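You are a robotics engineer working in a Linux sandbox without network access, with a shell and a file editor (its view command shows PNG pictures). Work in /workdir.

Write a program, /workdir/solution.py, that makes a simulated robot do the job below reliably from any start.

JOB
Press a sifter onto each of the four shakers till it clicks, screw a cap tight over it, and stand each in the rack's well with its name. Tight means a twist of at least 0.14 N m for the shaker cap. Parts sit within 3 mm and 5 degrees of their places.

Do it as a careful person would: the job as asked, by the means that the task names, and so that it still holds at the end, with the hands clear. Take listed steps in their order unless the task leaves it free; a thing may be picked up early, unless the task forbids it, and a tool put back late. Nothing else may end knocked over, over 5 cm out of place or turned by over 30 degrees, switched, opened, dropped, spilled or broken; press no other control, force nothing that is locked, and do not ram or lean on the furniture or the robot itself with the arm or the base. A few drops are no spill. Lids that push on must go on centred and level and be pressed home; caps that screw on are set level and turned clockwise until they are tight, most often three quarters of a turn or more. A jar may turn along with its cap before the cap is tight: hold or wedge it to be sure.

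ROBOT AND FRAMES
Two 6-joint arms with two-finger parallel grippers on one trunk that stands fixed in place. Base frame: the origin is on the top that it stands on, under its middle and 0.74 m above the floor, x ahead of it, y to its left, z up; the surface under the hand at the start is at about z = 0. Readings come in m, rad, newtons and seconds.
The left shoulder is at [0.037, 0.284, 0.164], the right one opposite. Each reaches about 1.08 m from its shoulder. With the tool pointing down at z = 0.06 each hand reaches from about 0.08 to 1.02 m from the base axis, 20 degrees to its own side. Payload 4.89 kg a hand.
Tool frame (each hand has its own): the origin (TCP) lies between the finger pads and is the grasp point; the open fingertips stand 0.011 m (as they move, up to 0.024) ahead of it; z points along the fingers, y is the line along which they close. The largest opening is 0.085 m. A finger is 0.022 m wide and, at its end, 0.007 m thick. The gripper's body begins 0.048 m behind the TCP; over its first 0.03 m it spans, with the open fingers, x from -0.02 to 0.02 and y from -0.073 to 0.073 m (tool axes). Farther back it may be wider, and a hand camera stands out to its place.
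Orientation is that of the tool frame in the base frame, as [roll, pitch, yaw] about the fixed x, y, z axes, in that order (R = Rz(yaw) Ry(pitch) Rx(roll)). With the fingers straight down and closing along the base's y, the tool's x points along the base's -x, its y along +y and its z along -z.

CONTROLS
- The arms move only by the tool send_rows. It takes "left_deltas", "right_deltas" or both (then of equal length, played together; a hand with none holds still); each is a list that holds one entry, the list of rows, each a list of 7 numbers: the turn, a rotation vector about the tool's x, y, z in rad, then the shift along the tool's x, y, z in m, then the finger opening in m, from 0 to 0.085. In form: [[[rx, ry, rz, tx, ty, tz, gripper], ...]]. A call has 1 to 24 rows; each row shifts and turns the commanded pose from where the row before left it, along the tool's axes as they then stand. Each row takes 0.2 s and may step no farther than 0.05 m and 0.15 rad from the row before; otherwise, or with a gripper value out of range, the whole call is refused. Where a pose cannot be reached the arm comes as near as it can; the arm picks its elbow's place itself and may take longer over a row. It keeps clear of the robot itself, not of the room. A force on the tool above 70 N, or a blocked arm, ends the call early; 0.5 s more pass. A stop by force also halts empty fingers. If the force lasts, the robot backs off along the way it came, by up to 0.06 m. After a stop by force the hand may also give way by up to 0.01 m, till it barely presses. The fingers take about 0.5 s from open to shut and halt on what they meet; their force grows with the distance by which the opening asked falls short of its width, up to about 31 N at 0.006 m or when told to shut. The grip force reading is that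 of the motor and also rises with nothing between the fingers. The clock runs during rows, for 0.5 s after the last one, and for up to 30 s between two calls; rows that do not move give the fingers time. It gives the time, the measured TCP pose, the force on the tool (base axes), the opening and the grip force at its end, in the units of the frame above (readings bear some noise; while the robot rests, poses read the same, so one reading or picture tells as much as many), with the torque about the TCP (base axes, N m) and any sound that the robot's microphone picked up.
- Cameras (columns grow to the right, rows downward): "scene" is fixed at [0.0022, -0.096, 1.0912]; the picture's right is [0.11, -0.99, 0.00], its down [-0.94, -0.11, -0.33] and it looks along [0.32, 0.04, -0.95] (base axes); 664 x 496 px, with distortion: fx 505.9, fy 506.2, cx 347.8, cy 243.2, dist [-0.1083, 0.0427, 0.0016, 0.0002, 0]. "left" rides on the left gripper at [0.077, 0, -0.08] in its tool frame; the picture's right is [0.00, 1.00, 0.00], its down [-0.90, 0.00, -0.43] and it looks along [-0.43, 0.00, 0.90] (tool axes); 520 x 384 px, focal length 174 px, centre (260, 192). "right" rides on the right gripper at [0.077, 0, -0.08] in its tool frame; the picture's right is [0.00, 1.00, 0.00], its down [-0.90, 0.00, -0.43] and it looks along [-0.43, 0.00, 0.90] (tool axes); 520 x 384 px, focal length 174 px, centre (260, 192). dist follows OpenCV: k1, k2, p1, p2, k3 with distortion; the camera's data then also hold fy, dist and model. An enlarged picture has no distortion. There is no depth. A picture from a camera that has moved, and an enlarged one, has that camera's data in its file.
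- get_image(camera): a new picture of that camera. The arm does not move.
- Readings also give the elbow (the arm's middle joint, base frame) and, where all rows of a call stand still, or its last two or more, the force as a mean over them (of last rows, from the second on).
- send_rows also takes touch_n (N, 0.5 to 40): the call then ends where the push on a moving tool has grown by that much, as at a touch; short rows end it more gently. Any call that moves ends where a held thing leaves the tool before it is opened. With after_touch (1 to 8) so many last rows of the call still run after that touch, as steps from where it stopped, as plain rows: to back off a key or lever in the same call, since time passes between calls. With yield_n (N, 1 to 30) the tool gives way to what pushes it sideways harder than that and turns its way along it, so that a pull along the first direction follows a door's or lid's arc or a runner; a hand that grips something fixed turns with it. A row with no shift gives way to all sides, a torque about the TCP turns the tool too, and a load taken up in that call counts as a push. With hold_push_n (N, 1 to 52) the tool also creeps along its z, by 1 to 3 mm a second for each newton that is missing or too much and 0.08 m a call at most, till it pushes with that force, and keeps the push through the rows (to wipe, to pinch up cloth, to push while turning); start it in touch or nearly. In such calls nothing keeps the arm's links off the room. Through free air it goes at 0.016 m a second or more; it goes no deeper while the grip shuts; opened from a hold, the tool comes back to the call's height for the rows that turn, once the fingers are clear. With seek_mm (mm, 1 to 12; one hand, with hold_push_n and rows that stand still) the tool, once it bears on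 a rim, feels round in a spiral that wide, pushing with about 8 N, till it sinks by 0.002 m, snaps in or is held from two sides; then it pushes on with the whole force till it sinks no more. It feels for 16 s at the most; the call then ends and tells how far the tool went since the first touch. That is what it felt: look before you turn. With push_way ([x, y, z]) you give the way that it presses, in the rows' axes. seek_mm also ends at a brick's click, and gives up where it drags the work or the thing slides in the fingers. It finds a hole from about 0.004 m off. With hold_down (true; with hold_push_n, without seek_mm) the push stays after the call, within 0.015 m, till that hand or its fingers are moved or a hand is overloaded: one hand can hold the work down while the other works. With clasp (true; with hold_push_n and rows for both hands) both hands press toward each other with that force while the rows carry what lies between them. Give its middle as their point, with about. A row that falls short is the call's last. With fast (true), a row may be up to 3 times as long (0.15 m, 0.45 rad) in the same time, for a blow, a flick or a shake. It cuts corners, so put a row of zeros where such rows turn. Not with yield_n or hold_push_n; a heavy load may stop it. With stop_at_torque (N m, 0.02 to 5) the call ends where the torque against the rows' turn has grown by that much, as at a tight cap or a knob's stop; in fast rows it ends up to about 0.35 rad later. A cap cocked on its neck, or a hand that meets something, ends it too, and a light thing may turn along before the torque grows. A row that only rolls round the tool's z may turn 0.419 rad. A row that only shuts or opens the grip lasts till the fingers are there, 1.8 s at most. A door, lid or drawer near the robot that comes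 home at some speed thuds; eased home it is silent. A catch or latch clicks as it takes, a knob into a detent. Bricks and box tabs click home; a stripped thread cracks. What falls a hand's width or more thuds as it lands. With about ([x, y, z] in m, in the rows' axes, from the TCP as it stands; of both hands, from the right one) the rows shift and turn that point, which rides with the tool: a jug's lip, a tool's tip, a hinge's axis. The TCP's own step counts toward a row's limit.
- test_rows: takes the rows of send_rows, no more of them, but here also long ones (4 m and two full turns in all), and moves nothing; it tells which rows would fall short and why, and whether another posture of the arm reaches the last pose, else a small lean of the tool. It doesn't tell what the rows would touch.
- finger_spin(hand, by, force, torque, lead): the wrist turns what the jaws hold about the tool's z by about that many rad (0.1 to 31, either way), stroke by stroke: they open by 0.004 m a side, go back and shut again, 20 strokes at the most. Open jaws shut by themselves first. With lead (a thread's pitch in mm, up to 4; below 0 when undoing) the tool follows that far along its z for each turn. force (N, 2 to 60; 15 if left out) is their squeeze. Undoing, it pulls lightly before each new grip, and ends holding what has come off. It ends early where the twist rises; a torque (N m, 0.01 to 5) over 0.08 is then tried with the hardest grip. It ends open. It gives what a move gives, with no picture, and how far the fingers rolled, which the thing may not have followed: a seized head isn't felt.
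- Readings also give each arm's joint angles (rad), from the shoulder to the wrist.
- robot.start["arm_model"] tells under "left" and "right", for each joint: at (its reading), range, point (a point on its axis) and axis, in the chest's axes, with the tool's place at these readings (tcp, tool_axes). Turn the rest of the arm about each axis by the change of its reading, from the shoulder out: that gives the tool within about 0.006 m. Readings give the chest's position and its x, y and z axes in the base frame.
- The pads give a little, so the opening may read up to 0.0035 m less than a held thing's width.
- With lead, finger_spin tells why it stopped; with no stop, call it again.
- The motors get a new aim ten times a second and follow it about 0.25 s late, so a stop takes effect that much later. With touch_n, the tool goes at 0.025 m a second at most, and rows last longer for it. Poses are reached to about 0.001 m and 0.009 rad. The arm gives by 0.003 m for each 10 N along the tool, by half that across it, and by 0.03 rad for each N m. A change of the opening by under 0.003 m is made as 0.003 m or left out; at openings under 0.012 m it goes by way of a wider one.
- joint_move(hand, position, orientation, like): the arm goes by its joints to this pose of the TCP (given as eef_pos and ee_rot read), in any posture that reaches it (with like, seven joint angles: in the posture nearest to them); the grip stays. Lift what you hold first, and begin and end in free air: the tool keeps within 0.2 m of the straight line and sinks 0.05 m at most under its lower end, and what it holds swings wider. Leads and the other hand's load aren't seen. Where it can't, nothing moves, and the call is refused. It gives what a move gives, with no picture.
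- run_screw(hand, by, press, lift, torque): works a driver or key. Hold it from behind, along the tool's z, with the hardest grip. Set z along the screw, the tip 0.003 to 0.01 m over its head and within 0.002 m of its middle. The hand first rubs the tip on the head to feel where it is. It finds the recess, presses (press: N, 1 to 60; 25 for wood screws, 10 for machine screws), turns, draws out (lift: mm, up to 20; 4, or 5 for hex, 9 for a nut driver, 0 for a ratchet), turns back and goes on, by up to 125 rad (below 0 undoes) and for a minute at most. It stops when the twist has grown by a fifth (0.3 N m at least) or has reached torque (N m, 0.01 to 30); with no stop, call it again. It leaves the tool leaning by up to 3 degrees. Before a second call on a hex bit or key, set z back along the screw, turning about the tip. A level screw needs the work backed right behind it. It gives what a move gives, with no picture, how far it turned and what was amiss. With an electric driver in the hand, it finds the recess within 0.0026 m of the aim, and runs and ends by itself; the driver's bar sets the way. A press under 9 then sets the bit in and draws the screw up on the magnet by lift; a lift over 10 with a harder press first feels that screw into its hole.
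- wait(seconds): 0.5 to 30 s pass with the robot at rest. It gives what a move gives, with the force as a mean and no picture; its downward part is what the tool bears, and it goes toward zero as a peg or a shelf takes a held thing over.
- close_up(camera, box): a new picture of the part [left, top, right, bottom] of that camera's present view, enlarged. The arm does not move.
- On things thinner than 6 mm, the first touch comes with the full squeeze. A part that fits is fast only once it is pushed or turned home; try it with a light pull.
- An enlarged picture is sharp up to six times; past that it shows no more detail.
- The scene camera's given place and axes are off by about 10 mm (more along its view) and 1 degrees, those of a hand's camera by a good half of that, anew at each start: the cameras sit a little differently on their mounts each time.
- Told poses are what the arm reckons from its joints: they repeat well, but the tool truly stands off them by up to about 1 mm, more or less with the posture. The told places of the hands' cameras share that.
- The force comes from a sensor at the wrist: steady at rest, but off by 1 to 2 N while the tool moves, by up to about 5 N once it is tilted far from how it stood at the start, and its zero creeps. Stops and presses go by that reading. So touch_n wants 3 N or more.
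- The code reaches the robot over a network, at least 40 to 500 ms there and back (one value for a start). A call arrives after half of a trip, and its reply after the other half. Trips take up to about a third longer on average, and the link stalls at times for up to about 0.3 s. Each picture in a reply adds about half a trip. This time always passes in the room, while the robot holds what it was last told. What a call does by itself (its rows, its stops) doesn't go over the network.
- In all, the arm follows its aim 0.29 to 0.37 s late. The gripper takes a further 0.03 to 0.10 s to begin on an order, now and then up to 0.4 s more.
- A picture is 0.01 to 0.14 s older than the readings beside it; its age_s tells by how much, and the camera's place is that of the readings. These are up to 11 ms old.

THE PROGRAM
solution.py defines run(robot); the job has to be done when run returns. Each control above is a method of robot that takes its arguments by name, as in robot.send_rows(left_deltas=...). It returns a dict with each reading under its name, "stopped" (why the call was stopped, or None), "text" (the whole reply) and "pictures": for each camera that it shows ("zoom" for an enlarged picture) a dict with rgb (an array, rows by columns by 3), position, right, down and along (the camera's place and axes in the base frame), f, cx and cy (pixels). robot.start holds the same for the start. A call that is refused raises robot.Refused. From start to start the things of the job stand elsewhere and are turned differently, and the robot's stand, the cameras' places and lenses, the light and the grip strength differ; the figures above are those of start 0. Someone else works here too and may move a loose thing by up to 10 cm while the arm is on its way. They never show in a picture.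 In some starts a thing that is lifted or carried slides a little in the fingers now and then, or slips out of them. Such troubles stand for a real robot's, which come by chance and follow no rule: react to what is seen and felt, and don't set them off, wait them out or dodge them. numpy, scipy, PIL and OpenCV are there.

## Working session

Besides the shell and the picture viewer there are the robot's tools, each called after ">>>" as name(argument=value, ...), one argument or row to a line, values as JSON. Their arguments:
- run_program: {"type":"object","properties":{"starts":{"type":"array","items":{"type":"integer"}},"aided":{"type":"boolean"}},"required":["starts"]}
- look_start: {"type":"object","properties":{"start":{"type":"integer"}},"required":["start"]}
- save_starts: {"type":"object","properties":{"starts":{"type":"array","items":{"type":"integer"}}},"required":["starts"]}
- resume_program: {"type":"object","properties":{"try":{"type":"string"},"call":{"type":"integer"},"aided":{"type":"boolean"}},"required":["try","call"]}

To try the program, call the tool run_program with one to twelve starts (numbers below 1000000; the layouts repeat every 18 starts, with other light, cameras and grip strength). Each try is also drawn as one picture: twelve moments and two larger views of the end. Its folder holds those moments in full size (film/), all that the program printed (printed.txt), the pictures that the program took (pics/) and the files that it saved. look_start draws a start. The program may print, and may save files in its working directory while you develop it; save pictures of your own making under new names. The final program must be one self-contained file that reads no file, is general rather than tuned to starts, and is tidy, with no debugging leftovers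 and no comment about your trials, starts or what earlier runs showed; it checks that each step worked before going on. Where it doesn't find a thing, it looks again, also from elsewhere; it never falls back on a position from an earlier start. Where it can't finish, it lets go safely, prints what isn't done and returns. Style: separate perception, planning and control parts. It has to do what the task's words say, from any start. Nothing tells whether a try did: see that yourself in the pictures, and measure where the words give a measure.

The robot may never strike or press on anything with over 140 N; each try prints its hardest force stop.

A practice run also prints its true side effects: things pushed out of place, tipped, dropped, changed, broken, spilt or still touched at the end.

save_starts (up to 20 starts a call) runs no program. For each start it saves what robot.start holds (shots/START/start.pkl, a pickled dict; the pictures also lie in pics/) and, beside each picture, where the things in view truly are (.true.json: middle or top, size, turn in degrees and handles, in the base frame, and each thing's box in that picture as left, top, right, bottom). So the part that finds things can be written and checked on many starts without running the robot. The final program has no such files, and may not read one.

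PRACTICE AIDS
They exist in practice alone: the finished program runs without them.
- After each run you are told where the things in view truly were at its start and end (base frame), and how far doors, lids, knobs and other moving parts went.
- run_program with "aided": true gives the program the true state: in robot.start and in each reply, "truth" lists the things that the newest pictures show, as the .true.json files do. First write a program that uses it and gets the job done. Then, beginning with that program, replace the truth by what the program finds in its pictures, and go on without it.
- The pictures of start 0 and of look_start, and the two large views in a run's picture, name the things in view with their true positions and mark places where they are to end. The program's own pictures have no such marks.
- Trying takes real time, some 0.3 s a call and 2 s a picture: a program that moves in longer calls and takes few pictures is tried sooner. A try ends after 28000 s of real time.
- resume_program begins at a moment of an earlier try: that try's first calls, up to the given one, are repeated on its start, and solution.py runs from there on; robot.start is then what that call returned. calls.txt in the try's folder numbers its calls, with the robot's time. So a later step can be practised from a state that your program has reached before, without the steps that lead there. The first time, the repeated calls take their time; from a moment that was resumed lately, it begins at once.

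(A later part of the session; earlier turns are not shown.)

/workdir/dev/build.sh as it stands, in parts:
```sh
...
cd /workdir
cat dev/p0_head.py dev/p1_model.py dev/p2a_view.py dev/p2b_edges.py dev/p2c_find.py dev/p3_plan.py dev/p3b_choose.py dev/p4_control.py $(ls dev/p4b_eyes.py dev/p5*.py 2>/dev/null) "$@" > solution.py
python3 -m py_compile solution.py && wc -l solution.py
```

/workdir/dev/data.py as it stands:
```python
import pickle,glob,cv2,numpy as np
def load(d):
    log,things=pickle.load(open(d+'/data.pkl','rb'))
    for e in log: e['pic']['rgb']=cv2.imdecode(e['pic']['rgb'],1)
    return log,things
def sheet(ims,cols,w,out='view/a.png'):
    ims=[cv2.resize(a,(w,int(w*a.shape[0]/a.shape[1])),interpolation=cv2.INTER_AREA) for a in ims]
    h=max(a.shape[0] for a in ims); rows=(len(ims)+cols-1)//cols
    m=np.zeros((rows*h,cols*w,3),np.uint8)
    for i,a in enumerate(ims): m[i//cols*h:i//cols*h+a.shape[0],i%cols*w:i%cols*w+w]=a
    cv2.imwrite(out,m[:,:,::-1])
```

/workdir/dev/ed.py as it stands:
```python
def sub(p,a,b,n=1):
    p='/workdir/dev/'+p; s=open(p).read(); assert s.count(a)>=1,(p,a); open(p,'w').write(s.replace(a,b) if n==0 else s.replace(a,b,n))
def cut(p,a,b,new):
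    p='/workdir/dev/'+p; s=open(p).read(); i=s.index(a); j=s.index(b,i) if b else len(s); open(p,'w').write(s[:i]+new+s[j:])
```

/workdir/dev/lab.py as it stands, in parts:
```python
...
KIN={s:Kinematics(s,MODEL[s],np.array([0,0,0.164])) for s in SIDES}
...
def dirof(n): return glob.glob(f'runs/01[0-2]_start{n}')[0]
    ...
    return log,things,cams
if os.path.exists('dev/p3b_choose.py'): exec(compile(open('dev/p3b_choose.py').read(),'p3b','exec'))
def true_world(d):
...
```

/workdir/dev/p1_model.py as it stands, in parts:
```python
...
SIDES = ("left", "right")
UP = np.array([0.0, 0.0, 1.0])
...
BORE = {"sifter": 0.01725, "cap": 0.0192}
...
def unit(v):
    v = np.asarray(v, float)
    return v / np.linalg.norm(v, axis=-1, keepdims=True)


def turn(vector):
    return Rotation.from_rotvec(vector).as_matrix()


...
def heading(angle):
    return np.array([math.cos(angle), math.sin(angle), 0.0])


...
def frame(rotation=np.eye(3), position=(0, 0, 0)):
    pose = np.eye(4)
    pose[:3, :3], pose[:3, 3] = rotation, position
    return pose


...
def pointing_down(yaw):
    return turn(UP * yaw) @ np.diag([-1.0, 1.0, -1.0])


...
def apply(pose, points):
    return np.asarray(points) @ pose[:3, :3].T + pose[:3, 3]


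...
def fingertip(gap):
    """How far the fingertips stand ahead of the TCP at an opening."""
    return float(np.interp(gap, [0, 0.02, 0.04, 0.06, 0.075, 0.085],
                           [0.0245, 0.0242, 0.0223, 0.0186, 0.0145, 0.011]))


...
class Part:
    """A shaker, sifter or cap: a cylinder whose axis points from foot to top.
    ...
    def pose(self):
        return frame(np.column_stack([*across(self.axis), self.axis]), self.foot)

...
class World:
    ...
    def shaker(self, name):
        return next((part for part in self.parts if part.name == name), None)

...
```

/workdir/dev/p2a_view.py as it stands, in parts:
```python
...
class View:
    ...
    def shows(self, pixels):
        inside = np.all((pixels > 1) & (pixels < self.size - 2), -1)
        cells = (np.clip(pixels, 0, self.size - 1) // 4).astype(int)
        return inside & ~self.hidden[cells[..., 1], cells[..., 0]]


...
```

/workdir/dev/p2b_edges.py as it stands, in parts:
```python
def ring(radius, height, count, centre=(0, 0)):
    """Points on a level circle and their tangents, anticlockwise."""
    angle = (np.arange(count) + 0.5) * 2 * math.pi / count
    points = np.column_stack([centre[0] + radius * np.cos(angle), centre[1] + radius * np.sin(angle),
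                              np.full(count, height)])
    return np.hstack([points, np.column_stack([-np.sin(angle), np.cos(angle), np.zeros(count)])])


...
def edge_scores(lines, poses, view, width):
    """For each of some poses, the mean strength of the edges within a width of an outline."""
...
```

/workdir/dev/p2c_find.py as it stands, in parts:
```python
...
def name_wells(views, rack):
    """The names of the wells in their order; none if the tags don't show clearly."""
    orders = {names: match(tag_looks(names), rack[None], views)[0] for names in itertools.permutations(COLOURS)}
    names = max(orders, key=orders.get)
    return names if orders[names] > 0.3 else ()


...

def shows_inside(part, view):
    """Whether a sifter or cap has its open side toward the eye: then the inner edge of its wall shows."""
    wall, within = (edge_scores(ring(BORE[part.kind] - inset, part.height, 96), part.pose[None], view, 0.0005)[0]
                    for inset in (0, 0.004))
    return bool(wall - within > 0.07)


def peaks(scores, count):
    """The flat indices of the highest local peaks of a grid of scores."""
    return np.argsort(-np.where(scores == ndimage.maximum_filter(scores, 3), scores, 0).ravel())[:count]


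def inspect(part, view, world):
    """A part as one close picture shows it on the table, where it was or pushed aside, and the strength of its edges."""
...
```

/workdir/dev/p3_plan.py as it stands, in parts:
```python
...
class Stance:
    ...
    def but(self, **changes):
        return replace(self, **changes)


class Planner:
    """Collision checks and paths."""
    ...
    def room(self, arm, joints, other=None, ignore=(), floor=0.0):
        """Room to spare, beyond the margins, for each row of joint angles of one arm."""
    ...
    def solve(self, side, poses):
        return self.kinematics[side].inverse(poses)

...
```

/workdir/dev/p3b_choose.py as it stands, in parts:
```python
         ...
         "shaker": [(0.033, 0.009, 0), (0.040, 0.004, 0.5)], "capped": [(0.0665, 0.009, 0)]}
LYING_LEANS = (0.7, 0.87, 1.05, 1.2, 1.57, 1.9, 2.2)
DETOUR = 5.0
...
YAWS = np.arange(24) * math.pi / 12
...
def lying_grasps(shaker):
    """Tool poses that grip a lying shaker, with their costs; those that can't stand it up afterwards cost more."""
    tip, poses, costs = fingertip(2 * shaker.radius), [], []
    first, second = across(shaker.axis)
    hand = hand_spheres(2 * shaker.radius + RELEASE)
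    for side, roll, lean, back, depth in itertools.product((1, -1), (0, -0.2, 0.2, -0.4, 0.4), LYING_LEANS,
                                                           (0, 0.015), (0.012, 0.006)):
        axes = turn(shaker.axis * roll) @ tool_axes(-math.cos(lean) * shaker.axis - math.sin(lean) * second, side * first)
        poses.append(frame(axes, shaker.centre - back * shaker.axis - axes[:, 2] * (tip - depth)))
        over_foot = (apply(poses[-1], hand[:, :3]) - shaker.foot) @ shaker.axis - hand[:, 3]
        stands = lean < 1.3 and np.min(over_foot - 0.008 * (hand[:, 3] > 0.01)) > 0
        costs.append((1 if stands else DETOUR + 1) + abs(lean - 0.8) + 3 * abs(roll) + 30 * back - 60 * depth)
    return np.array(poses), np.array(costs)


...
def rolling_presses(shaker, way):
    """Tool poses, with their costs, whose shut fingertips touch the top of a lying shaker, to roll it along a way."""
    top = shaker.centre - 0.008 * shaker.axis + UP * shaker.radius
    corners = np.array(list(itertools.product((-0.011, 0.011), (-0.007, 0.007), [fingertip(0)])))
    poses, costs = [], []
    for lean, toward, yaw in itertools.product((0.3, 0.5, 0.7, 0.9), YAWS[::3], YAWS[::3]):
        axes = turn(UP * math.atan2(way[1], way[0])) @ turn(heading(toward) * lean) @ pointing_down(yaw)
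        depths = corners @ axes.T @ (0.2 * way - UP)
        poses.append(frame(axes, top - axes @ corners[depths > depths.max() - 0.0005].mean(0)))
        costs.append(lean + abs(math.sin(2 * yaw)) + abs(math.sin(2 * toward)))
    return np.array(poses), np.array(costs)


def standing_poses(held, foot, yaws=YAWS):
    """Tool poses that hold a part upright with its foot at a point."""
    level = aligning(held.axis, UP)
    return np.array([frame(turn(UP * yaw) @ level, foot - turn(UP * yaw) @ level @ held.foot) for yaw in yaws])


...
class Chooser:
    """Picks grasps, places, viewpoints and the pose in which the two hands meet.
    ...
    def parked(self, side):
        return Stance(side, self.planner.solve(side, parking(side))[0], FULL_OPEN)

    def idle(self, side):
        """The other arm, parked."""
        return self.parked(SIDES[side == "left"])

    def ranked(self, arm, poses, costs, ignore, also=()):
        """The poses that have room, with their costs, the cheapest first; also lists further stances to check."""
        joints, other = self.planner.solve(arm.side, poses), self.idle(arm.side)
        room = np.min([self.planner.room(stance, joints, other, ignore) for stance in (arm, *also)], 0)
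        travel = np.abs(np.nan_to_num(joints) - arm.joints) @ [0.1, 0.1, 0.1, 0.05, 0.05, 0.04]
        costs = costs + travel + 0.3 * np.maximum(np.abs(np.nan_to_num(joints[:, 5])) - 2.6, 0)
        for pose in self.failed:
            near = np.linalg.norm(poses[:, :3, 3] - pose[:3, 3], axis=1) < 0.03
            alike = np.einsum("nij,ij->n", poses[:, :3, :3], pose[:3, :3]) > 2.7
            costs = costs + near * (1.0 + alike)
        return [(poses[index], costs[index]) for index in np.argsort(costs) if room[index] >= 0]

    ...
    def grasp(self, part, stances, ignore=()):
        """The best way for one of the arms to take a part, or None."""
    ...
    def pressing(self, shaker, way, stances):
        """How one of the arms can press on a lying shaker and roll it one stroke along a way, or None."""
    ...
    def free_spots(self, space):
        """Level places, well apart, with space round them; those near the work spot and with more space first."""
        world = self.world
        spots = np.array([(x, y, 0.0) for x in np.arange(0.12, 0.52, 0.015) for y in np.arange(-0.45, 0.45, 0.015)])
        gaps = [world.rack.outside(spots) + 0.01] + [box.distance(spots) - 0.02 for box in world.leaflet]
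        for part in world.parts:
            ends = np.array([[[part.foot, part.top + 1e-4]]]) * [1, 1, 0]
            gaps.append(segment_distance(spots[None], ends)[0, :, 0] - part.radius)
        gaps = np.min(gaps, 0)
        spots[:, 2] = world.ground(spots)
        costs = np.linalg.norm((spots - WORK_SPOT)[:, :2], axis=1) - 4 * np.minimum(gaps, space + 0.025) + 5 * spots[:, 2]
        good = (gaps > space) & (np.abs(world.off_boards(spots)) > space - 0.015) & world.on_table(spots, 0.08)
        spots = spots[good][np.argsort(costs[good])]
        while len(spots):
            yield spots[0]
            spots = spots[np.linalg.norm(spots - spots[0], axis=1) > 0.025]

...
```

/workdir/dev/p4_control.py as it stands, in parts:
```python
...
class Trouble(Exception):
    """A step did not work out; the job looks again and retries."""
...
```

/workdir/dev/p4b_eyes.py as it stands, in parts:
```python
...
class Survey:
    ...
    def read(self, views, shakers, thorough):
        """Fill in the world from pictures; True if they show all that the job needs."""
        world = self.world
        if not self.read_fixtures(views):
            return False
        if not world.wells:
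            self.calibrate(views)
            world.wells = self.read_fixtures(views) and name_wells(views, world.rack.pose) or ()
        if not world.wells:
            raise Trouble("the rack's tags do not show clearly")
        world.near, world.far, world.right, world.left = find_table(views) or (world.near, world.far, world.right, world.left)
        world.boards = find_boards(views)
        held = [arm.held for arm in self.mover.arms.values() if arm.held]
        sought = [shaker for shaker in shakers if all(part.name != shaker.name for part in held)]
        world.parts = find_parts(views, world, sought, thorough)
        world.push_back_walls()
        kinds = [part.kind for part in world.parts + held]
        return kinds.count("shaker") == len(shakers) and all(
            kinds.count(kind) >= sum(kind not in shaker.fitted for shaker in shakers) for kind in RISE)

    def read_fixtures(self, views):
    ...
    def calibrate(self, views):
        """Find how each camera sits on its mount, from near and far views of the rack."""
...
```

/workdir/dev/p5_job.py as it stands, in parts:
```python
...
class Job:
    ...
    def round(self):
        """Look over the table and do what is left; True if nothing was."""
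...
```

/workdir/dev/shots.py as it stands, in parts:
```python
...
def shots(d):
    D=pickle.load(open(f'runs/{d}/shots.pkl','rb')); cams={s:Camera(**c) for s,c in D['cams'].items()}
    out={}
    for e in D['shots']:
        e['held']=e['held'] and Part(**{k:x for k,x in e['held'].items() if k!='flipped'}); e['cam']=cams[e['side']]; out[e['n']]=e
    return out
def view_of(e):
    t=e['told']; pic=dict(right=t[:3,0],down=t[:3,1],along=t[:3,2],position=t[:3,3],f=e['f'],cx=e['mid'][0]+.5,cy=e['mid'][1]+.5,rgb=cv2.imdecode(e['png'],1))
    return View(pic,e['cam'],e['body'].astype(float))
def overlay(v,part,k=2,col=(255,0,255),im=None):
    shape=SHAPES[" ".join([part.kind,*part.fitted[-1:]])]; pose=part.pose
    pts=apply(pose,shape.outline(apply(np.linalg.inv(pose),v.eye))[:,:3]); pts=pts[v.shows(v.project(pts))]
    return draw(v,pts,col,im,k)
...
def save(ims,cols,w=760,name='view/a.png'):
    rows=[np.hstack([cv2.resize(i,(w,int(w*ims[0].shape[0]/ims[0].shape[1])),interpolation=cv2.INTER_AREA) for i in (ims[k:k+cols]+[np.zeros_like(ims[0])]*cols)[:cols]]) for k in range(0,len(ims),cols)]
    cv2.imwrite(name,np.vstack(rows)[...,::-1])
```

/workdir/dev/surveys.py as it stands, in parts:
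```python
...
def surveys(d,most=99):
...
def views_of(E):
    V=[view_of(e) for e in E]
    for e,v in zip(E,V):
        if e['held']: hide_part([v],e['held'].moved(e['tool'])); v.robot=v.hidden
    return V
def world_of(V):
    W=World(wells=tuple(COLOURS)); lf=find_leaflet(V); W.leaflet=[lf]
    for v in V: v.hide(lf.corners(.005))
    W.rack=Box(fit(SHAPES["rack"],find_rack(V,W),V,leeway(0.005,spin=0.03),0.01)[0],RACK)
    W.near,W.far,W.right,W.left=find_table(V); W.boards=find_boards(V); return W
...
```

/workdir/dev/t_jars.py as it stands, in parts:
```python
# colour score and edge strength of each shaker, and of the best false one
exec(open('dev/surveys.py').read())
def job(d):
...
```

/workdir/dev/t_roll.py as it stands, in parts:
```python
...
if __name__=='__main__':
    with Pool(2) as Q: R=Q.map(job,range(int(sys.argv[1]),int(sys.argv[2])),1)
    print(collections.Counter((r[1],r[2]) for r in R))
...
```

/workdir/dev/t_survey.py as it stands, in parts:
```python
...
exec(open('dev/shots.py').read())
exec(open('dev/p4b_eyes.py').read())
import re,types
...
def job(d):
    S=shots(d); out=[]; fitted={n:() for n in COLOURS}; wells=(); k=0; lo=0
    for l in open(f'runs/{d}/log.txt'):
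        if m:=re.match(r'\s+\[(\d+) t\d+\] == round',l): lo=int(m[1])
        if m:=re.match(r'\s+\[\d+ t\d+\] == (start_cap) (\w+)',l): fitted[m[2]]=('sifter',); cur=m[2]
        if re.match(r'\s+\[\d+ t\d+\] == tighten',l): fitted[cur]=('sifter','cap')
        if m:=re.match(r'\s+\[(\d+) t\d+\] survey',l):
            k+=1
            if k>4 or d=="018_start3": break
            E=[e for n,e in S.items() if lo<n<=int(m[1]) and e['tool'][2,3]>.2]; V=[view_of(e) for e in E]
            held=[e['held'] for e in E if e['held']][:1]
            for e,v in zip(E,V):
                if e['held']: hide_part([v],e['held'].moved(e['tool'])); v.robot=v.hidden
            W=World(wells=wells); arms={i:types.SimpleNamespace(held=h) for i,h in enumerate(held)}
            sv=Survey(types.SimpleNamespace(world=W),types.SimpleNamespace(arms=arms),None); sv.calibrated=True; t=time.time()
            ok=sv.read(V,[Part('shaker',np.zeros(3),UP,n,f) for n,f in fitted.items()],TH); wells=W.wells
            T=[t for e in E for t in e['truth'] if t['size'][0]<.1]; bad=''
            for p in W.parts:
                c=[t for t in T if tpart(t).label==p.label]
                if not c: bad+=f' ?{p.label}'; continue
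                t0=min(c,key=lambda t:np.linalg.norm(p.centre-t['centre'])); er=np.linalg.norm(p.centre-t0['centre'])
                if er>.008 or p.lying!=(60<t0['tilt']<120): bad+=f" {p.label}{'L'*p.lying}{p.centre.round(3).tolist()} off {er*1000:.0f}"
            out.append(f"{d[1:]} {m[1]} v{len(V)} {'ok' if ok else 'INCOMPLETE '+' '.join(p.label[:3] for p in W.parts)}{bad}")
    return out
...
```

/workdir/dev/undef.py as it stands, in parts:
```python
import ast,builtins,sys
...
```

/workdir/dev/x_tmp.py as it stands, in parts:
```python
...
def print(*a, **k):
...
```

```bash
cd /workdir; grep -c FLIPPED runs/02[2-6]*/log.txt | grep -v ":0"; cat dev/t_disc.py; cat > /tmp/a.py <<'EOF'
exec(open('dev/surveys.py').read())
S=shots('026_start58'); v=view_of(S[588]); n,E,_=[s for s in surveys('026_start58',2)][1]; W=world_of(views_of(E))
p,s=inspect(Part('sifter',np.array([.213,.381,.011]),UP),v,W); print(p.centre,p.axis,p.flipped,s)
print([edge_scores(ring(BORE[p.kind]-i,p.height,96),p.pose[None],v,.0005)[0].round(3) for i in (-.00175,0,.002,.004)])
save([v.rgb.astype(np.uint8),overlay(v,p,1)],2,520)
EOF
python3 /tmp/a.py
```

```text
runs/023_start40/log.txt:1
runs/023_start57/log.txt:3
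runs/026_start58/log.txt:1
runs/026_start68/log.txt:1
exec(open('dev/shots.py').read())
import re,ast
from multiprocessing import Pool
def world_of(d):
    n=int(d.split('start')[1])%18; return true_world(dirof(n if n in (1,6) else n+18))
def job(d):
    S=shots(d); out=[]; W=world_of(d); J=[]; seen=[]
    for l in open(f'runs/{d}/log.txt'):
        m=re.match(r'\s+\[(\d+) t\d+\] sees (cap|sifter) s([\d.]+) (\[[^\]]*\]).*tilt ([\d.]+)/',l)
        if m:
            c=np.array(ast.literal_eval(m[4]))/1000
            if all(np.linalg.norm(c-o)>.01 for o in seen): J.append((int(m[1]),m[2],c,'n')); seen.append(c)
    if d=='018_start3':
        for ns,kind,c,t in (((85,217,219,221,224,226,228),'cap',(.180,-.075,.0115),'F'),((119,231,233,235,238,240,242),'sifter',(.225,.015,.005),'F'),((138,245,249,251,254,256,258),'cap',(.345,-.27,.0325),'L'),((156,261,263,265,268,270,272),'sifter',(.255,-.15,.019),'L')):
            J+=[(min(S,key=lambda k:abs(k-n)),kind,np.array(c),t) for n in ns]
    for n,kind,c,t in J:
        v=view_of(S[n]); t0=time.time(); p,s=inspect(Part(kind,c*[1,1,0]+[.002,-.002,c[2] if t!='L' else c[2]-.011],UP),v,W)
        w,i=(edge_scores(ring(BORE[p.kind]-x,p.height,96),p.pose[None],v,.0005)[0] for x in (0,.004))
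        out.append((t,kind,d[2:],n,round(s,2),round(float(w-i),2),round(math.degrees(p.tilt)),((p.centre-c)*1000).round(1).tolist(),p.axis[:2].round(2).tolist(),round(time.time()-t0,1)))
    return out
with Pool(2) as P: R=sum(P.map(job,[f.split('/')[1] for f in sorted(glob.glob('runs/01[7-8]*/shots.pkl'))]),[])
for r in R:
    if r[0]!='n' or r[5]>.04 or r[6]>50 or np.abs(r[7]).max()>1.5: print(*r)
print(len(R),np.mean([r[-1] for r in R]),min(r[4] for r in R if r[0]=='n'))
[0.21320662 0.38126773 0.01065131] [-0.29675976  0.09113859  0.95059318] True 0.6192903846502303
[np.float64(0.566), np.float64(0.117), np.float64(0.037), np.float64(0.041)]
```

View /workdir/view/a.png

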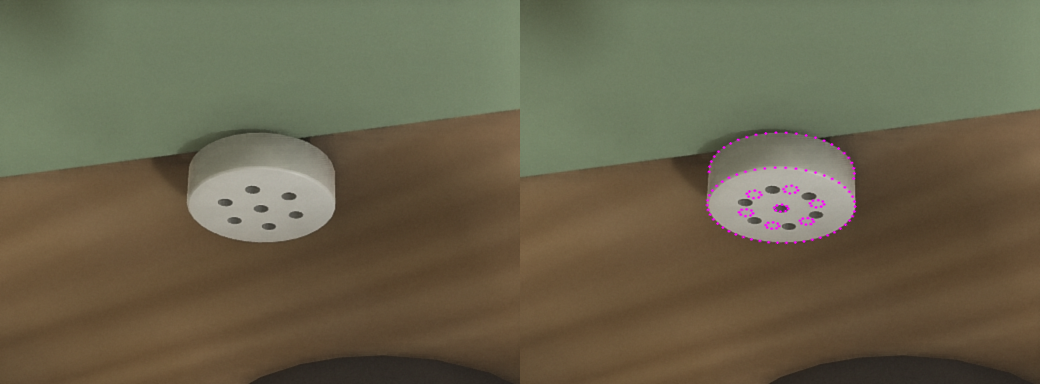

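```bash
cd /workdir; for d in 023_start40 026_start68; do grep -A7 FLIPPED runs/$d/log.txt | cut -c1-150; echo; done
```

```text
  [430 t849] sees sifter s0.61 FLIPPED [213.0, 380.9, 10.6] shift 0.2 err [-1.0, -0.1, -0.4] tilt 17.8/18
  [434 t859] seize left sifter gap 0.038 gf 38.5 lean 0.72
  [436 t861] held sifter s0.57 at [7.4, -0.1, 21.1] moved [-0.4, -0.1, -0.0] lean [-37.6, -0.0] err [-1.2, -0.0, -0.5] tilt 17.5/18
  [440 t874] held sifter s0.52 at [7.4, -0.1, 21.1] moved [-0.1, -0.0, -0.0] lean [-37.6, -0.0] err [-1.2, 0.1, -0.3] tilt 0.3/1
  [443 t884] touch True sifter foot [165.2, 90.3, 0.6] F [-2.5, -3.6, 0.9]
  [447 t890] sees sifter s0.70 [165.8, 90.7, 5.0] shift 1.1 err [-0.2, -0.3, 0.0] tilt 0.0/0
  [451 t899] seize left sifter gap 0.0376 gf 38.8 lean 0.00
  [453 t901] held sifter s0.39 at [-0.7, -0.2, 19.5] moved [-0.4, -0.2, -0.0] lean [-0.1, -0.0] err [-0.4, 0.4, -0.6] tilt 0.1/0

  [442 t917] sees sifter s0.64 FLIPPED [176.5, 487.0, 10.6] shift 0.4 
  [447 t932] seize left sifter gap 0.0377 gf 35.0 lean 0.72
  [449 t933] held sifter s0.59 at [8.2, -0.1, 21.1] moved [0.1, -0.1, -0.0] lean [-37.9, 0.0] 
  [453 t947] held sifter s0.65 at [9.2, -0.5, 19.7] moved [1.1, -0.4, -1.5] lean [-41.8, 0.1] 
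  [456 t957] touch True sifter foot [164.4, 90.0, 0.8] F [1.0, -1.2, 1.6]
  [460 t963] sees sifter s0.72 [164.5, 89.6, 5.0] shift 0.7 
  [466 t976] seize left sifter gap 0.0377 gf 34.8 lean 0.00
  [468 t977] held sifter s0.43 at [-0.5, -0.2, 19.4] moved [-0.1, -0.2, 0.0] lean [-0.0, -0.0] 
```

```bash
cd /workdir; python3 - <<'EOF'
exec(open('/workdir/dev/ed.py').read())
cut('p2c_find.py','def shows_inside(part, view):','def peaks(','''def shows_inside(part, view):
    """Whether a sifter or cap has its open side toward the eye: then the inner edge of its wall shows."""
    rim = ring(1, 0, 96)[:, :3]
    squarely = np.abs(rim @ unit(apply(np.linalg.inv(part.pose), view.eye))) < 0.6
    wall, within = (edge_scores(ring(BORE[part.kind] - inset, part.height, 96)[squarely], part.pose[None], view, 0.0005)[0]
                    for inset in (0, 0.004))
    return bool(wall - within > 0.07)


''')
sub('t_disc.py',"w,i=(edge_scores(ring(BORE[p.kind]-x,p.height,96),p.pose[None]","sq=np.abs(ring(1,0,96)[:,:3]@unit(apply(np.linalg.inv(p.pose),v.eye)))<.6; w,i=(edge_scores(ring(BORE[p.kind]-x,p.height,96)[sq],p.pose[None]")
EOF
python3 /tmp/a.py; time python3 dev/t_disc.py | cut -c1-130
```

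```text
[0.21320662 0.38126773 0.01065131] [-0.29675976  0.09113859  0.95059318] False 0.6192903846502303
[np.float64(0.566), np.float64(0.117), np.float64(0.037), np.float64(0.041)]
n cap 8_start1 560 0.6 -0.01 20 [0.4, -0.2, 1.6] [-0.33, 0.11] 1.6
n cap 8_start2 343 0.6 -0.01 22 [-0.3, 0.4, 1.6] [-0.14, -0.35] 1.6
F cap 8_start3 85 0.56 0.25 0 [1.0, 0.4, 0.0] [0.0, 0.0] 0.7
F cap 8_start3 217 0.49 0.32 0 [0.7, 0.9, 0.0] [0.0, 0.0] 0.6
F cap 8_start3 219 0.51 0.14 0 [1.2, 1.5, 0.0] [0.0, 0.0] 0.4
F cap 8_start3 221 0.51 0.11 0 [1.1, 1.5, 0.0] [0.0, 0.0] 0.5
F cap 8_start3 224 0.49 0.19 0 [0.5, 0.0, 0.0] [0.0, 0.0] 0.6
F cap 8_start3 226 0.48 0.17 0 [0.8, 0.3, 0.0] [0.0, 0.0] 0.6
F cap 8_start3 228 0.49 0.17 0 [0.5, 0.7, 0.0] [0.0, 0.0] 0.6
F sifter 8_start3 119 0.59 0.3 0 [-0.3, -0.0, 0.0] [0.0, 0.0] 1.1
F sifter 8_start3 231 0.62 0.36 0 [-0.4, -0.1, 0.0] [0.0, 0.0] 0.9
F sifter 8_start3 233 0.61 0.35 0 [-0.5, 0.3, 0.0] [0.0, 0.0] 1.0
F sifter 8_start3 235 0.6 0.33 0 [-0.7, 0.3, 0.0] [0.0, 0.0] 1.0
F sifter 8_start3 238 0.59 0.34 0 [-0.3, -0.4, 0.0] [0.0, 0.0] 1.1
F sifter 8_start3 240 0.6 0.3 0 [-0.6, -0.1, 0.0] [0.0, 0.0] 1.0
F sifter 8_start3 242 0.61 0.3 0 [-0.5, -0.4, 0.0] [0.0, 0.0] 0.9
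L cap 8_start3 138 0.4 0.04 90 [-0.7, -0.3, 0.4] [-0.48, 0.88] 0.7
L cap 8_start3 245 0.48 0.1 90 [-0.8, 0.4, -0.1] [-0.52, 0.86] 0.5
L cap 8_start3 249 0.48 0.02 90 [-0.5, 0.7, -0.1] [-0.52, 0.86] 0.5
L cap 8_start3 251 0.53 0.33 89 [-0.6, 0.4, 0.1] [-0.52, 0.85] 0.6
L cap 8_start3 254 0.52 0.06 90 [-1.1, 0.1, -0.1] [-0.51, 0.86] 0.4
L cap 8_start3 256 0.46 0.09 90 [-0.6, -0.0, 0.1] [-0.51, 0.86] 0.4
L cap 8_start3 258 0.49 0.06 89 [-0.9, -0.0, -0.0] [-0.52, 0.86] 0.5
L sifter 8_start3 156 0.33 0.04 89 [1.0, 0.8, 0.2] [0.28, 0.96] 2.4
L sifter 8_start3 261 0.46 0.1 90 [1.3, 0.3, 0.1] [0.25, 0.97] 2.8
L sifter 8_start3 263 0.39 0.11 90 [1.0, 0.9, 0.0] [0.26, 0.97] 2.7
L sifter 8_start3 265 0.39 0.1 90 [0.8, 0.6, 0.0] [0.25, 0.97] 2.4
L sifter 8_start3 268 0.46 0.09 90 [0.9, -0.1, 0.1] [0.25, 0.97] 1.1
L sifter 8_start3 270 0.45 0.09 90 [0.8, -0.1, 0.1] [0.25, 0.97] 1.4
L sifter 8_start3 272 0.47 0.07 90 [0.8, 0.0, 0.1] [0.25, 0.97] 1.7
158 1.1525316455696204 0.51
real	1m33.738s
user	3m2.646s
sys	0m0.568s
```

```bash
cd /workdir; python3 - <<'EOF'
exec(open('/workdir/dev/ed.py').read())
sub('p3b_choose.py','LYING_LEANS = (0.7, 0.87, 1.05, 1.2, 1.57, 1.9, 2.2)','LYING_LEANS = (0.7, 0.87, 1.05, 1.2, 1.57, 1.9, 2.2, 2.45, 2.65)')
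sub('p3b_choose.py','(0, 0.015), (0.012, 0.006))','(0, 0.015, 0.028), (0.012, 0.006))')
EOF
time python3 dev/t_roll.py 0 200
```

```text
Counter({('thing', 'ok'): 106, ('free', 'ok'): 48, ('thing', 'okr'): 23, ('off', 'off'): 5, ('thing', 'FAIL'): 4, ('thing', 'FAILm'): 3, ('free', 'okr'): 2, ('wall', 'ok'): 2, ('free', 'okrr'): 1, ('thing', 'FAILmmm'): 1, ('wall', 'FAIL'): 1, ('free', 'okrrr'): 1, ('thing', 'okrr'): 1, ('free', 'FAILmm'): 1, ('wall', 'okrr'): 1})
42 thing FAIL [0.072, -0.001, 0.022] [-0.02, 1.0] 10 2 0.232 0.437
84 thing FAILmmm [0.072, -0.008, 0.022] [-0.02, 1.0] 44 2 0.227 0.452
86 thing FAIL [0.509, 0.237, 0.022] [-0.35, -0.94] 2 1 0.167 0.022
95 thing FAILm [0.091, 0.51, 0.022] [-0.96, 0.27] 13 1 0.376 0.447
100 wall FAIL [0.073, 0.71, 0.022] [0.86, 0.51] 7 2 0.544 0.598
110 thing FAILm [0.075, -0.026, 0.022] [-0.11, 0.99] 36 2 0.224 0.437
128 thing FAIL [0.074, -0.006, 0.022] [-0.19, 0.98] 11 1 0.225 0.439
149 thing FAILm [0.074, 0.041, 0.022] [0.08, 1.0] 22 0 0.22 0.435
155 free FAILmm [0.162, -0.378, 0.022] [-0.16, 0.99] 7 0 0.324 0.405
173 thing FAIL [0.02, 0.081, 0.022] [-0.71, 0.7] 12 0 0.284 0.489
real	5m37.801s
user	10m36.155s
sys	0m14.354s
```

```bash
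cd /workdir; cat > /tmp/a.py <<'EOF'
exec(open('dev/lab.py').read())
W=true_world(dirof(23)); W.parts=[]; P=Planner(KIN,W); C=Chooser(P); st=[C.parked(s) for s in SIDES]
for x in (.074,.08,.085,.09,.1):
  for fitted in ((),('sifter','cap')):
    p=Part('shaker',np.array([x,0,.022]),np.array([0,1.,0]),'salt',fitted); W.parts=[p]
    poses,costs=lying_grasps(p); out=[]
    for s in st:
        arm=s.but(gap=.055); J=P.solve(s.side,poses); r=P.room(arm,J,C.idle(s.side),[p]); k=r.argmax(); out.append((round(r[k],4),poses[k][:3,2].round(2).tolist(),poses[k][:3,3].round(3).tolist()))
        pp,cc=rolling_presses(p,np.array([1.,0,0])); r=P.room(s.but(gap=0),P.solve(s.side,pp),C.idle(s.side),[p]); k=r.argmax(); out.append(('press',round(r[k],4),pp[k][:3,2].round(2).tolist()))
    print(x,len(fitted),bool(C.grasp(p,st)),bool(C.pressing(p,np.array([1.,0,0]),st)),out[:2] if not fitted else '')
EOF
python3 /tmp/a.py
```

```text
Traceback (most recent call last):
  File "/tmp/a.py", line 1, in <module>
    exec(open('dev/lab.py').read())
    ~~~~^^^^^^^^^^^^^^^^^^^^^^^^^^^
  File "<string>", line 6, in <module>
ModuleNotFoundError: No module named 'data'
```

```bash
cd /workdir; PYTHONPATH=dev python3 /tmp/a.py
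```

```text
Traceback (most recent call last):
  File "/tmp/a.py", line 1, in <module>
    exec(open('dev/lab.py').read())
    ~~~~^^^^^^^^^^^^^^^^^^^^^^^^^^^
  File "<string>", line 4, in <module>
  File "p0_head", line 17, in <module>
ModuleNotFoundError: No module named 'cv2'
```

```bash
cd /workdir; sed -i '1s/.*/import sys; sys.path.insert(0,"dev"); exec(open("dev\/lab.py").read())/' /tmp/a.py; python3 /tmp/a.py
```

```text
0.074 0 False False [(np.float64(-0.0218), [-0.31, 0.59, -0.74], [0.079, -0.037, 0.034]), ('press', np.float64(-0.0218), [-0.55, 0.55, -0.62])]
0.074 2 False False 
0.08 0 False False [(np.float64(-0.0187), [-0.31, 0.59, -0.74], [0.085, -0.037, 0.034]), ('press', np.float64(-0.0179), [-0.55, 0.55, -0.62])]
0.08 2 False False 
0.085 0 False False [(np.float64(-0.016), [-0.31, 0.59, -0.74], [0.09, -0.037, 0.034]), ('press', np.float64(-0.015), [-0.78, 0.0, -0.62])]
0.085 2 False False 
0.09 0 False False [(np.float64(-0.0131), [-0.31, 0.59, -0.74], [0.095, -0.037, 0.034]), ('press', np.float64(-0.0116), [-0.78, 0.0, -0.62])]
0.09 2 False False 
0.1 0 False False [(np.float64(-0.007), [-0.31, 0.59, -0.74], [0.105, -0.037, 0.034]), ('press', np.float64(-0.0039), [-0.78, 0.0, -0.62])]
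0.1 2 False False 
```

```bash
cd /workdir; cat > /tmp/a.py <<'EOF'
import sys; sys.path.insert(0,"dev"); exec(open("dev/lab.py").read())
W=true_world(dirof(23)); W.parts=[]; P=Planner(KIN,W); C=Chooser(P); st=[C.parked(s) for s in SIDES]
def presses(shaker,way):
    corners = np.array(list(itertools.product((-0.011, 0.011), (-0.007, 0.007), [fingertip(0)]))); poses=[]; info=[]
    for along,lean, toward, yaw in itertools.product((-.008,-.03,.01),(0.5,0.7, 0.9,1.1,1.25), YAWS, YAWS[::3]):
        top = shaker.centre + along * shaker.axis + UP * shaker.radius
        axes = turn(UP * math.atan2(way[1], way[0])) @ turn(heading(toward) * lean) @ pointing_down(yaw)
        depths = corners @ axes.T @ (0.2 * way - UP)
        poses.append(frame(axes, top - axes @ corners[depths > depths.max() - 0.0005].mean(0))); info.append((along,lean,round(math.degrees(toward)),round(math.degrees(yaw))))
    return np.array(poses),info
for x,y in ((.074,0),(.074,.02),(.085,0),(.1,0)):
    p=Part('shaker',np.array([x,y,.022]),np.array([0,1.,0]),'salt',()); W.parts=[p]
    pp,info=presses(p,np.array([1.,0,0]))
    for s in st:
        r=P.room(s.but(gap=0),P.solve(s.side,pp),C.idle(s.side),[p]); print(x,y,s.side,(r>0).sum(),[(round(float(r[k]),4),*info[k]) for k in np.argsort(-r)[:4]])
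EOF
python3 /tmp/a.py; cat dev/t_col2.py | head -40; ls view
```

```text
0.074 0 left 0 [(-0.001, -0.03, 1.25, 45, 45), (-0.001, -0.03, 1.25, 45, 225), (-0.0035, -0.03, 1.25, 60, 225), (-0.0035, -0.03, 1.25, 60, 45)]
0.074 0 right 0 [(-0.001, -0.03, 1.25, 45, 45), (-0.001, -0.03, 1.25, 45, 225), (-0.0035, -0.03, 1.25, 60, 45), (-0.0035, -0.03, 1.25, 60, 225)]
0.074 0.02 left 0 [(-0.001, 0.01, 1.25, 135, 315), (-0.001, 0.01, 1.25, 135, 135), (-0.0035, 0.01, 1.25, 120, 135), (-0.0035, 0.01, 1.25, 120, 315)]
0.074 0.02 right 0 [(-0.001, 0.01, 1.25, 135, 135), (-0.001, 0.01, 1.25, 135, 315), (-0.0035, 0.01, 1.25, 120, 315), (-0.0035, 0.01, 1.25, 120, 135)]
0.085 0 left 5 [(0.0028, -0.03, 1.25, 45, 225), (0.0014, -0.03, 1.25, 60, 45), (0.0014, -0.03, 1.25, 60, 225), (0.0008, -0.03, 1.25, 45, 45)]
0.085 0 right 6 [(0.0028, -0.03, 1.25, 45, 45), (0.0028, -0.03, 1.25, 45, 225), (0.0014, -0.03, 1.25, 60, 45), (0.0014, -0.03, 1.25, 60, 225)]
0.1 0 left 104 [(0.0106, -0.03, 1.25, 60, 45), (0.0106, -0.03, 1.25, 60, 225), (0.0094, -0.03, 1.25, 105, 270), (0.0094, -0.03, 1.25, 105, 90)]
0.1 0 right 104 [(0.0106, -0.03, 1.25, 60, 45), (0.0106, -0.03, 1.25, 60, 225), (0.0094, -0.03, 1.25, 105, 270), (0.0094, -0.03, 1.25, 105, 90)]
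import sys; sys.path.insert(0,'/workdir/dev')
from lab import *
import collections
AX=pickle.load(open('dev/axes.pkl','rb'))
def axes(axis):
    a,b=across(axis); return np.column_stack([a,b,axis])
def feat(c): return np.asarray(c)[...,:3]
def feat0(c):
    l=np.log(np.asarray(c)+6); return np.stack([l.mean(-1),l[...,0]-l[...,1],l[...,2]-l[...,1]],-1)
D=collections.defaultdict(list); W={}
for d in DIRS:
    log,things,cams=getset(d)
    for s in SIDES: cams[s].wood=wood_tone([e["view"] for e in log if e["tag"][0]=="tile" and e["side"]==s])
    boards=[Box(frame(turn(UP*math.radians(t['yaw'])),t['centre']),np.array(t["size"])) for t in things if t['name']=='green board']
    rk=[t for t in things if t['name']=='shaker rack'][0]; RK=frame(turn(UP*math.radians(rk['yaw']+90)),(*rk['centre'][:2],0))
    cs=np.array([t['centre'] for t in things if t['size'][0]<.1])
    G=np.stack(np.meshgrid(np.arange(.1,.45,.01),np.arange(-.48,.5,.01),[0.]),-1).reshape(-1,3)
    G=G[np.linalg.norm(G[:,None,:2]-cs[:,:2],axis=-1).min(1)>.07]
    G=G[Box(RK,np.array([.1,.27,.06])).distance(G)>.03]
    bd=np.min([b.distance(G*[1,1,0]+[0,0,.005]) for b in boards],0); 
    inb=np.any([(np.abs((G-b.pose[:3,3])@b.pose[:3,:3])[:,:2]<b.size[:2]/2-.015).all(1) for b in boards],0)
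    for s in SIDES:
        loc=collections.defaultdict(list)
        for e in log:
            if e['side']!=s or e['tag'][0]!='tile': continue
            v=e['view']
            def add(k,P,N=None):
                u=v.project(P); ok=v.shows(u)
                if N is not None: ok&=np.sum(unit(v.eye-P)*N,-1)>.4
                if ok.sum()>2: loc[k].append(feat(np.median(sample(v.tone,u[ok]),0)) if k not in('wood','board') else feat(sample(v.tone,u[ok])))
            add('wood',G[bd>.02]); add('board',G[inb]+[0,0,.01])
            for t in things:
                if t['size'][0]>.1: continue
                p=tpart(t)
                if t['tilt']>80:
                    if (d,p.name) not in AX: continue
                    p.axis=AX[d,p.name]
                elif t['tilt']>1: continue
                T=frame(axes(p.axis),p.foot)
                def band(k,r,h):
a.png
b.png
b1.png
b2.png
b3.png
m0.png
m1.png
m2.png
```

```bash
cd /workdir; python3 - <<'EOF'
exec(open('/workdir/dev/ed.py').read())
cut('p3b_choose.py','    top = shaker.centre - 0.008 * shaker.axis + UP * shaker.radius\n','def standing_poses','''    corners = np.array(list(itertools.product((-0.011, 0.011), (-0.007, 0.007), [fingertip(0)])))
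    poses, costs = [], []
    for back, lean, toward, yaw in itertools.product((0.008, 0.03, -0.01), np.arange(0.3, 1.4, 0.2), YAWS[::3], YAWS[::3]):
        top = shaker.centre - back * shaker.axis + UP * shaker.radius
        axes = turn(UP * math.atan2(way[1], way[0])) @ turn(heading(toward) * lean) @ pointing_down(yaw)
        depths = corners @ axes.T @ (0.2 * way - UP)
        poses.append(frame(axes, top - axes @ corners[depths > depths.max() - 0.0005].mean(0)))
        costs.append(lean + abs(math.sin(2 * yaw)) + abs(math.sin(2 * toward)) + 40 * abs(back - 0.008))
    return np.array(poses), np.array(costs)


''')
sub('t_roll.py',"range(int(sys.argv[1]),int(sys.argv[2]))","(range(int(sys.argv[1]),int(sys.argv[2])) if len(sys.argv)==3 else map(int,sys.argv[1:]))")
EOF
time python3 dev/t_roll.py 42 84 86 95 100 110 128 149 155 173
```

```text
Counter({('thing', 'FAIL'): 3, ('thing', 'okrr'): 3, ('thing', 'FAILmmm'): 1, ('thing', 'FAILm'): 1, ('wall', 'okr'): 1, ('free', 'FAILmm'): 1})
42 thing FAIL [0.072, -0.001, 0.022] [-0.02, 1.0] 13 2 0.232 0.437
84 thing FAILmmm [0.072, -0.008, 0.022] [-0.02, 1.0] 61 2 0.227 0.452
86 thing FAIL [0.509, 0.237, 0.022] [-0.35, -0.94] 1 1 0.167 0.022
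95 thing FAILm [0.091, 0.51, 0.022] [-0.96, 0.27] 16 1 0.376 0.447
128 thing FAIL [0.074, -0.006, 0.022] [-0.19, 0.98] 15 1 0.225 0.439
155 free FAILmm [0.162, -0.378, 0.022] [-0.16, 0.99] 7 0 0.324 0.405
real	1m31.072s
user	2m42.993s
sys	0m7.182s
```

```bash
cd /workdir; python3 - <<'EOF'
exec(open('/workdir/dev/ed.py').read())
sub('p3b_choose.py','''        good = (gaps > space)''','''        for pose in self.failed:
            costs += 0.1 * (np.linalg.norm((spots - pose[:3, 3])[:, :2], axis=1) < 0.06)
        good = (gaps > space)''')
sub('p4b_eyes.py','''        if not world.wells:
            self.calibrate(views)
            world.wells = self.read_fixtures(views) and name_wells(views, world.rack.pose) or ()
        if not world.wells:
            raise Trouble("the rack's tags do not show clearly")
''','''        if not world.wells:
            self.calibrate(views)
            self.read_fixtures(views)
            world.wells = name_wells(views, world.rack.pose)
        if not world.wells:
            raise Trouble("the rack's tags do not show clearly")
''')
EOF
sed -i 's/; sv.calibrated=True//; s/W=World(wells=wells)/W=World(wells=tuple(COLOURS))/' dev/t_survey.py
dev/build.sh dev/x_log.py; python3 dev/undef.py; time python3 dev/t_survey.py 0 '023_start4[0-9]' '018_start[156]' | cut -c1-200
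```

```text
2574 solution.py
undefined {}
unused {}
23_start43 87 v16 INCOMPLETE cay gar sal cap cap cap cap sif sif sif sif
23_start43 117 v30 ok pepper shakerL[0.721, 0.364, 0.033] off 13
23_start43 167 v16 INCOMPLETE cay gar sal cap cap cap cap sif sif sif sif 
27 surveys
real	3m48.628s
user	7m20.319s
sys	0m1.431s
```

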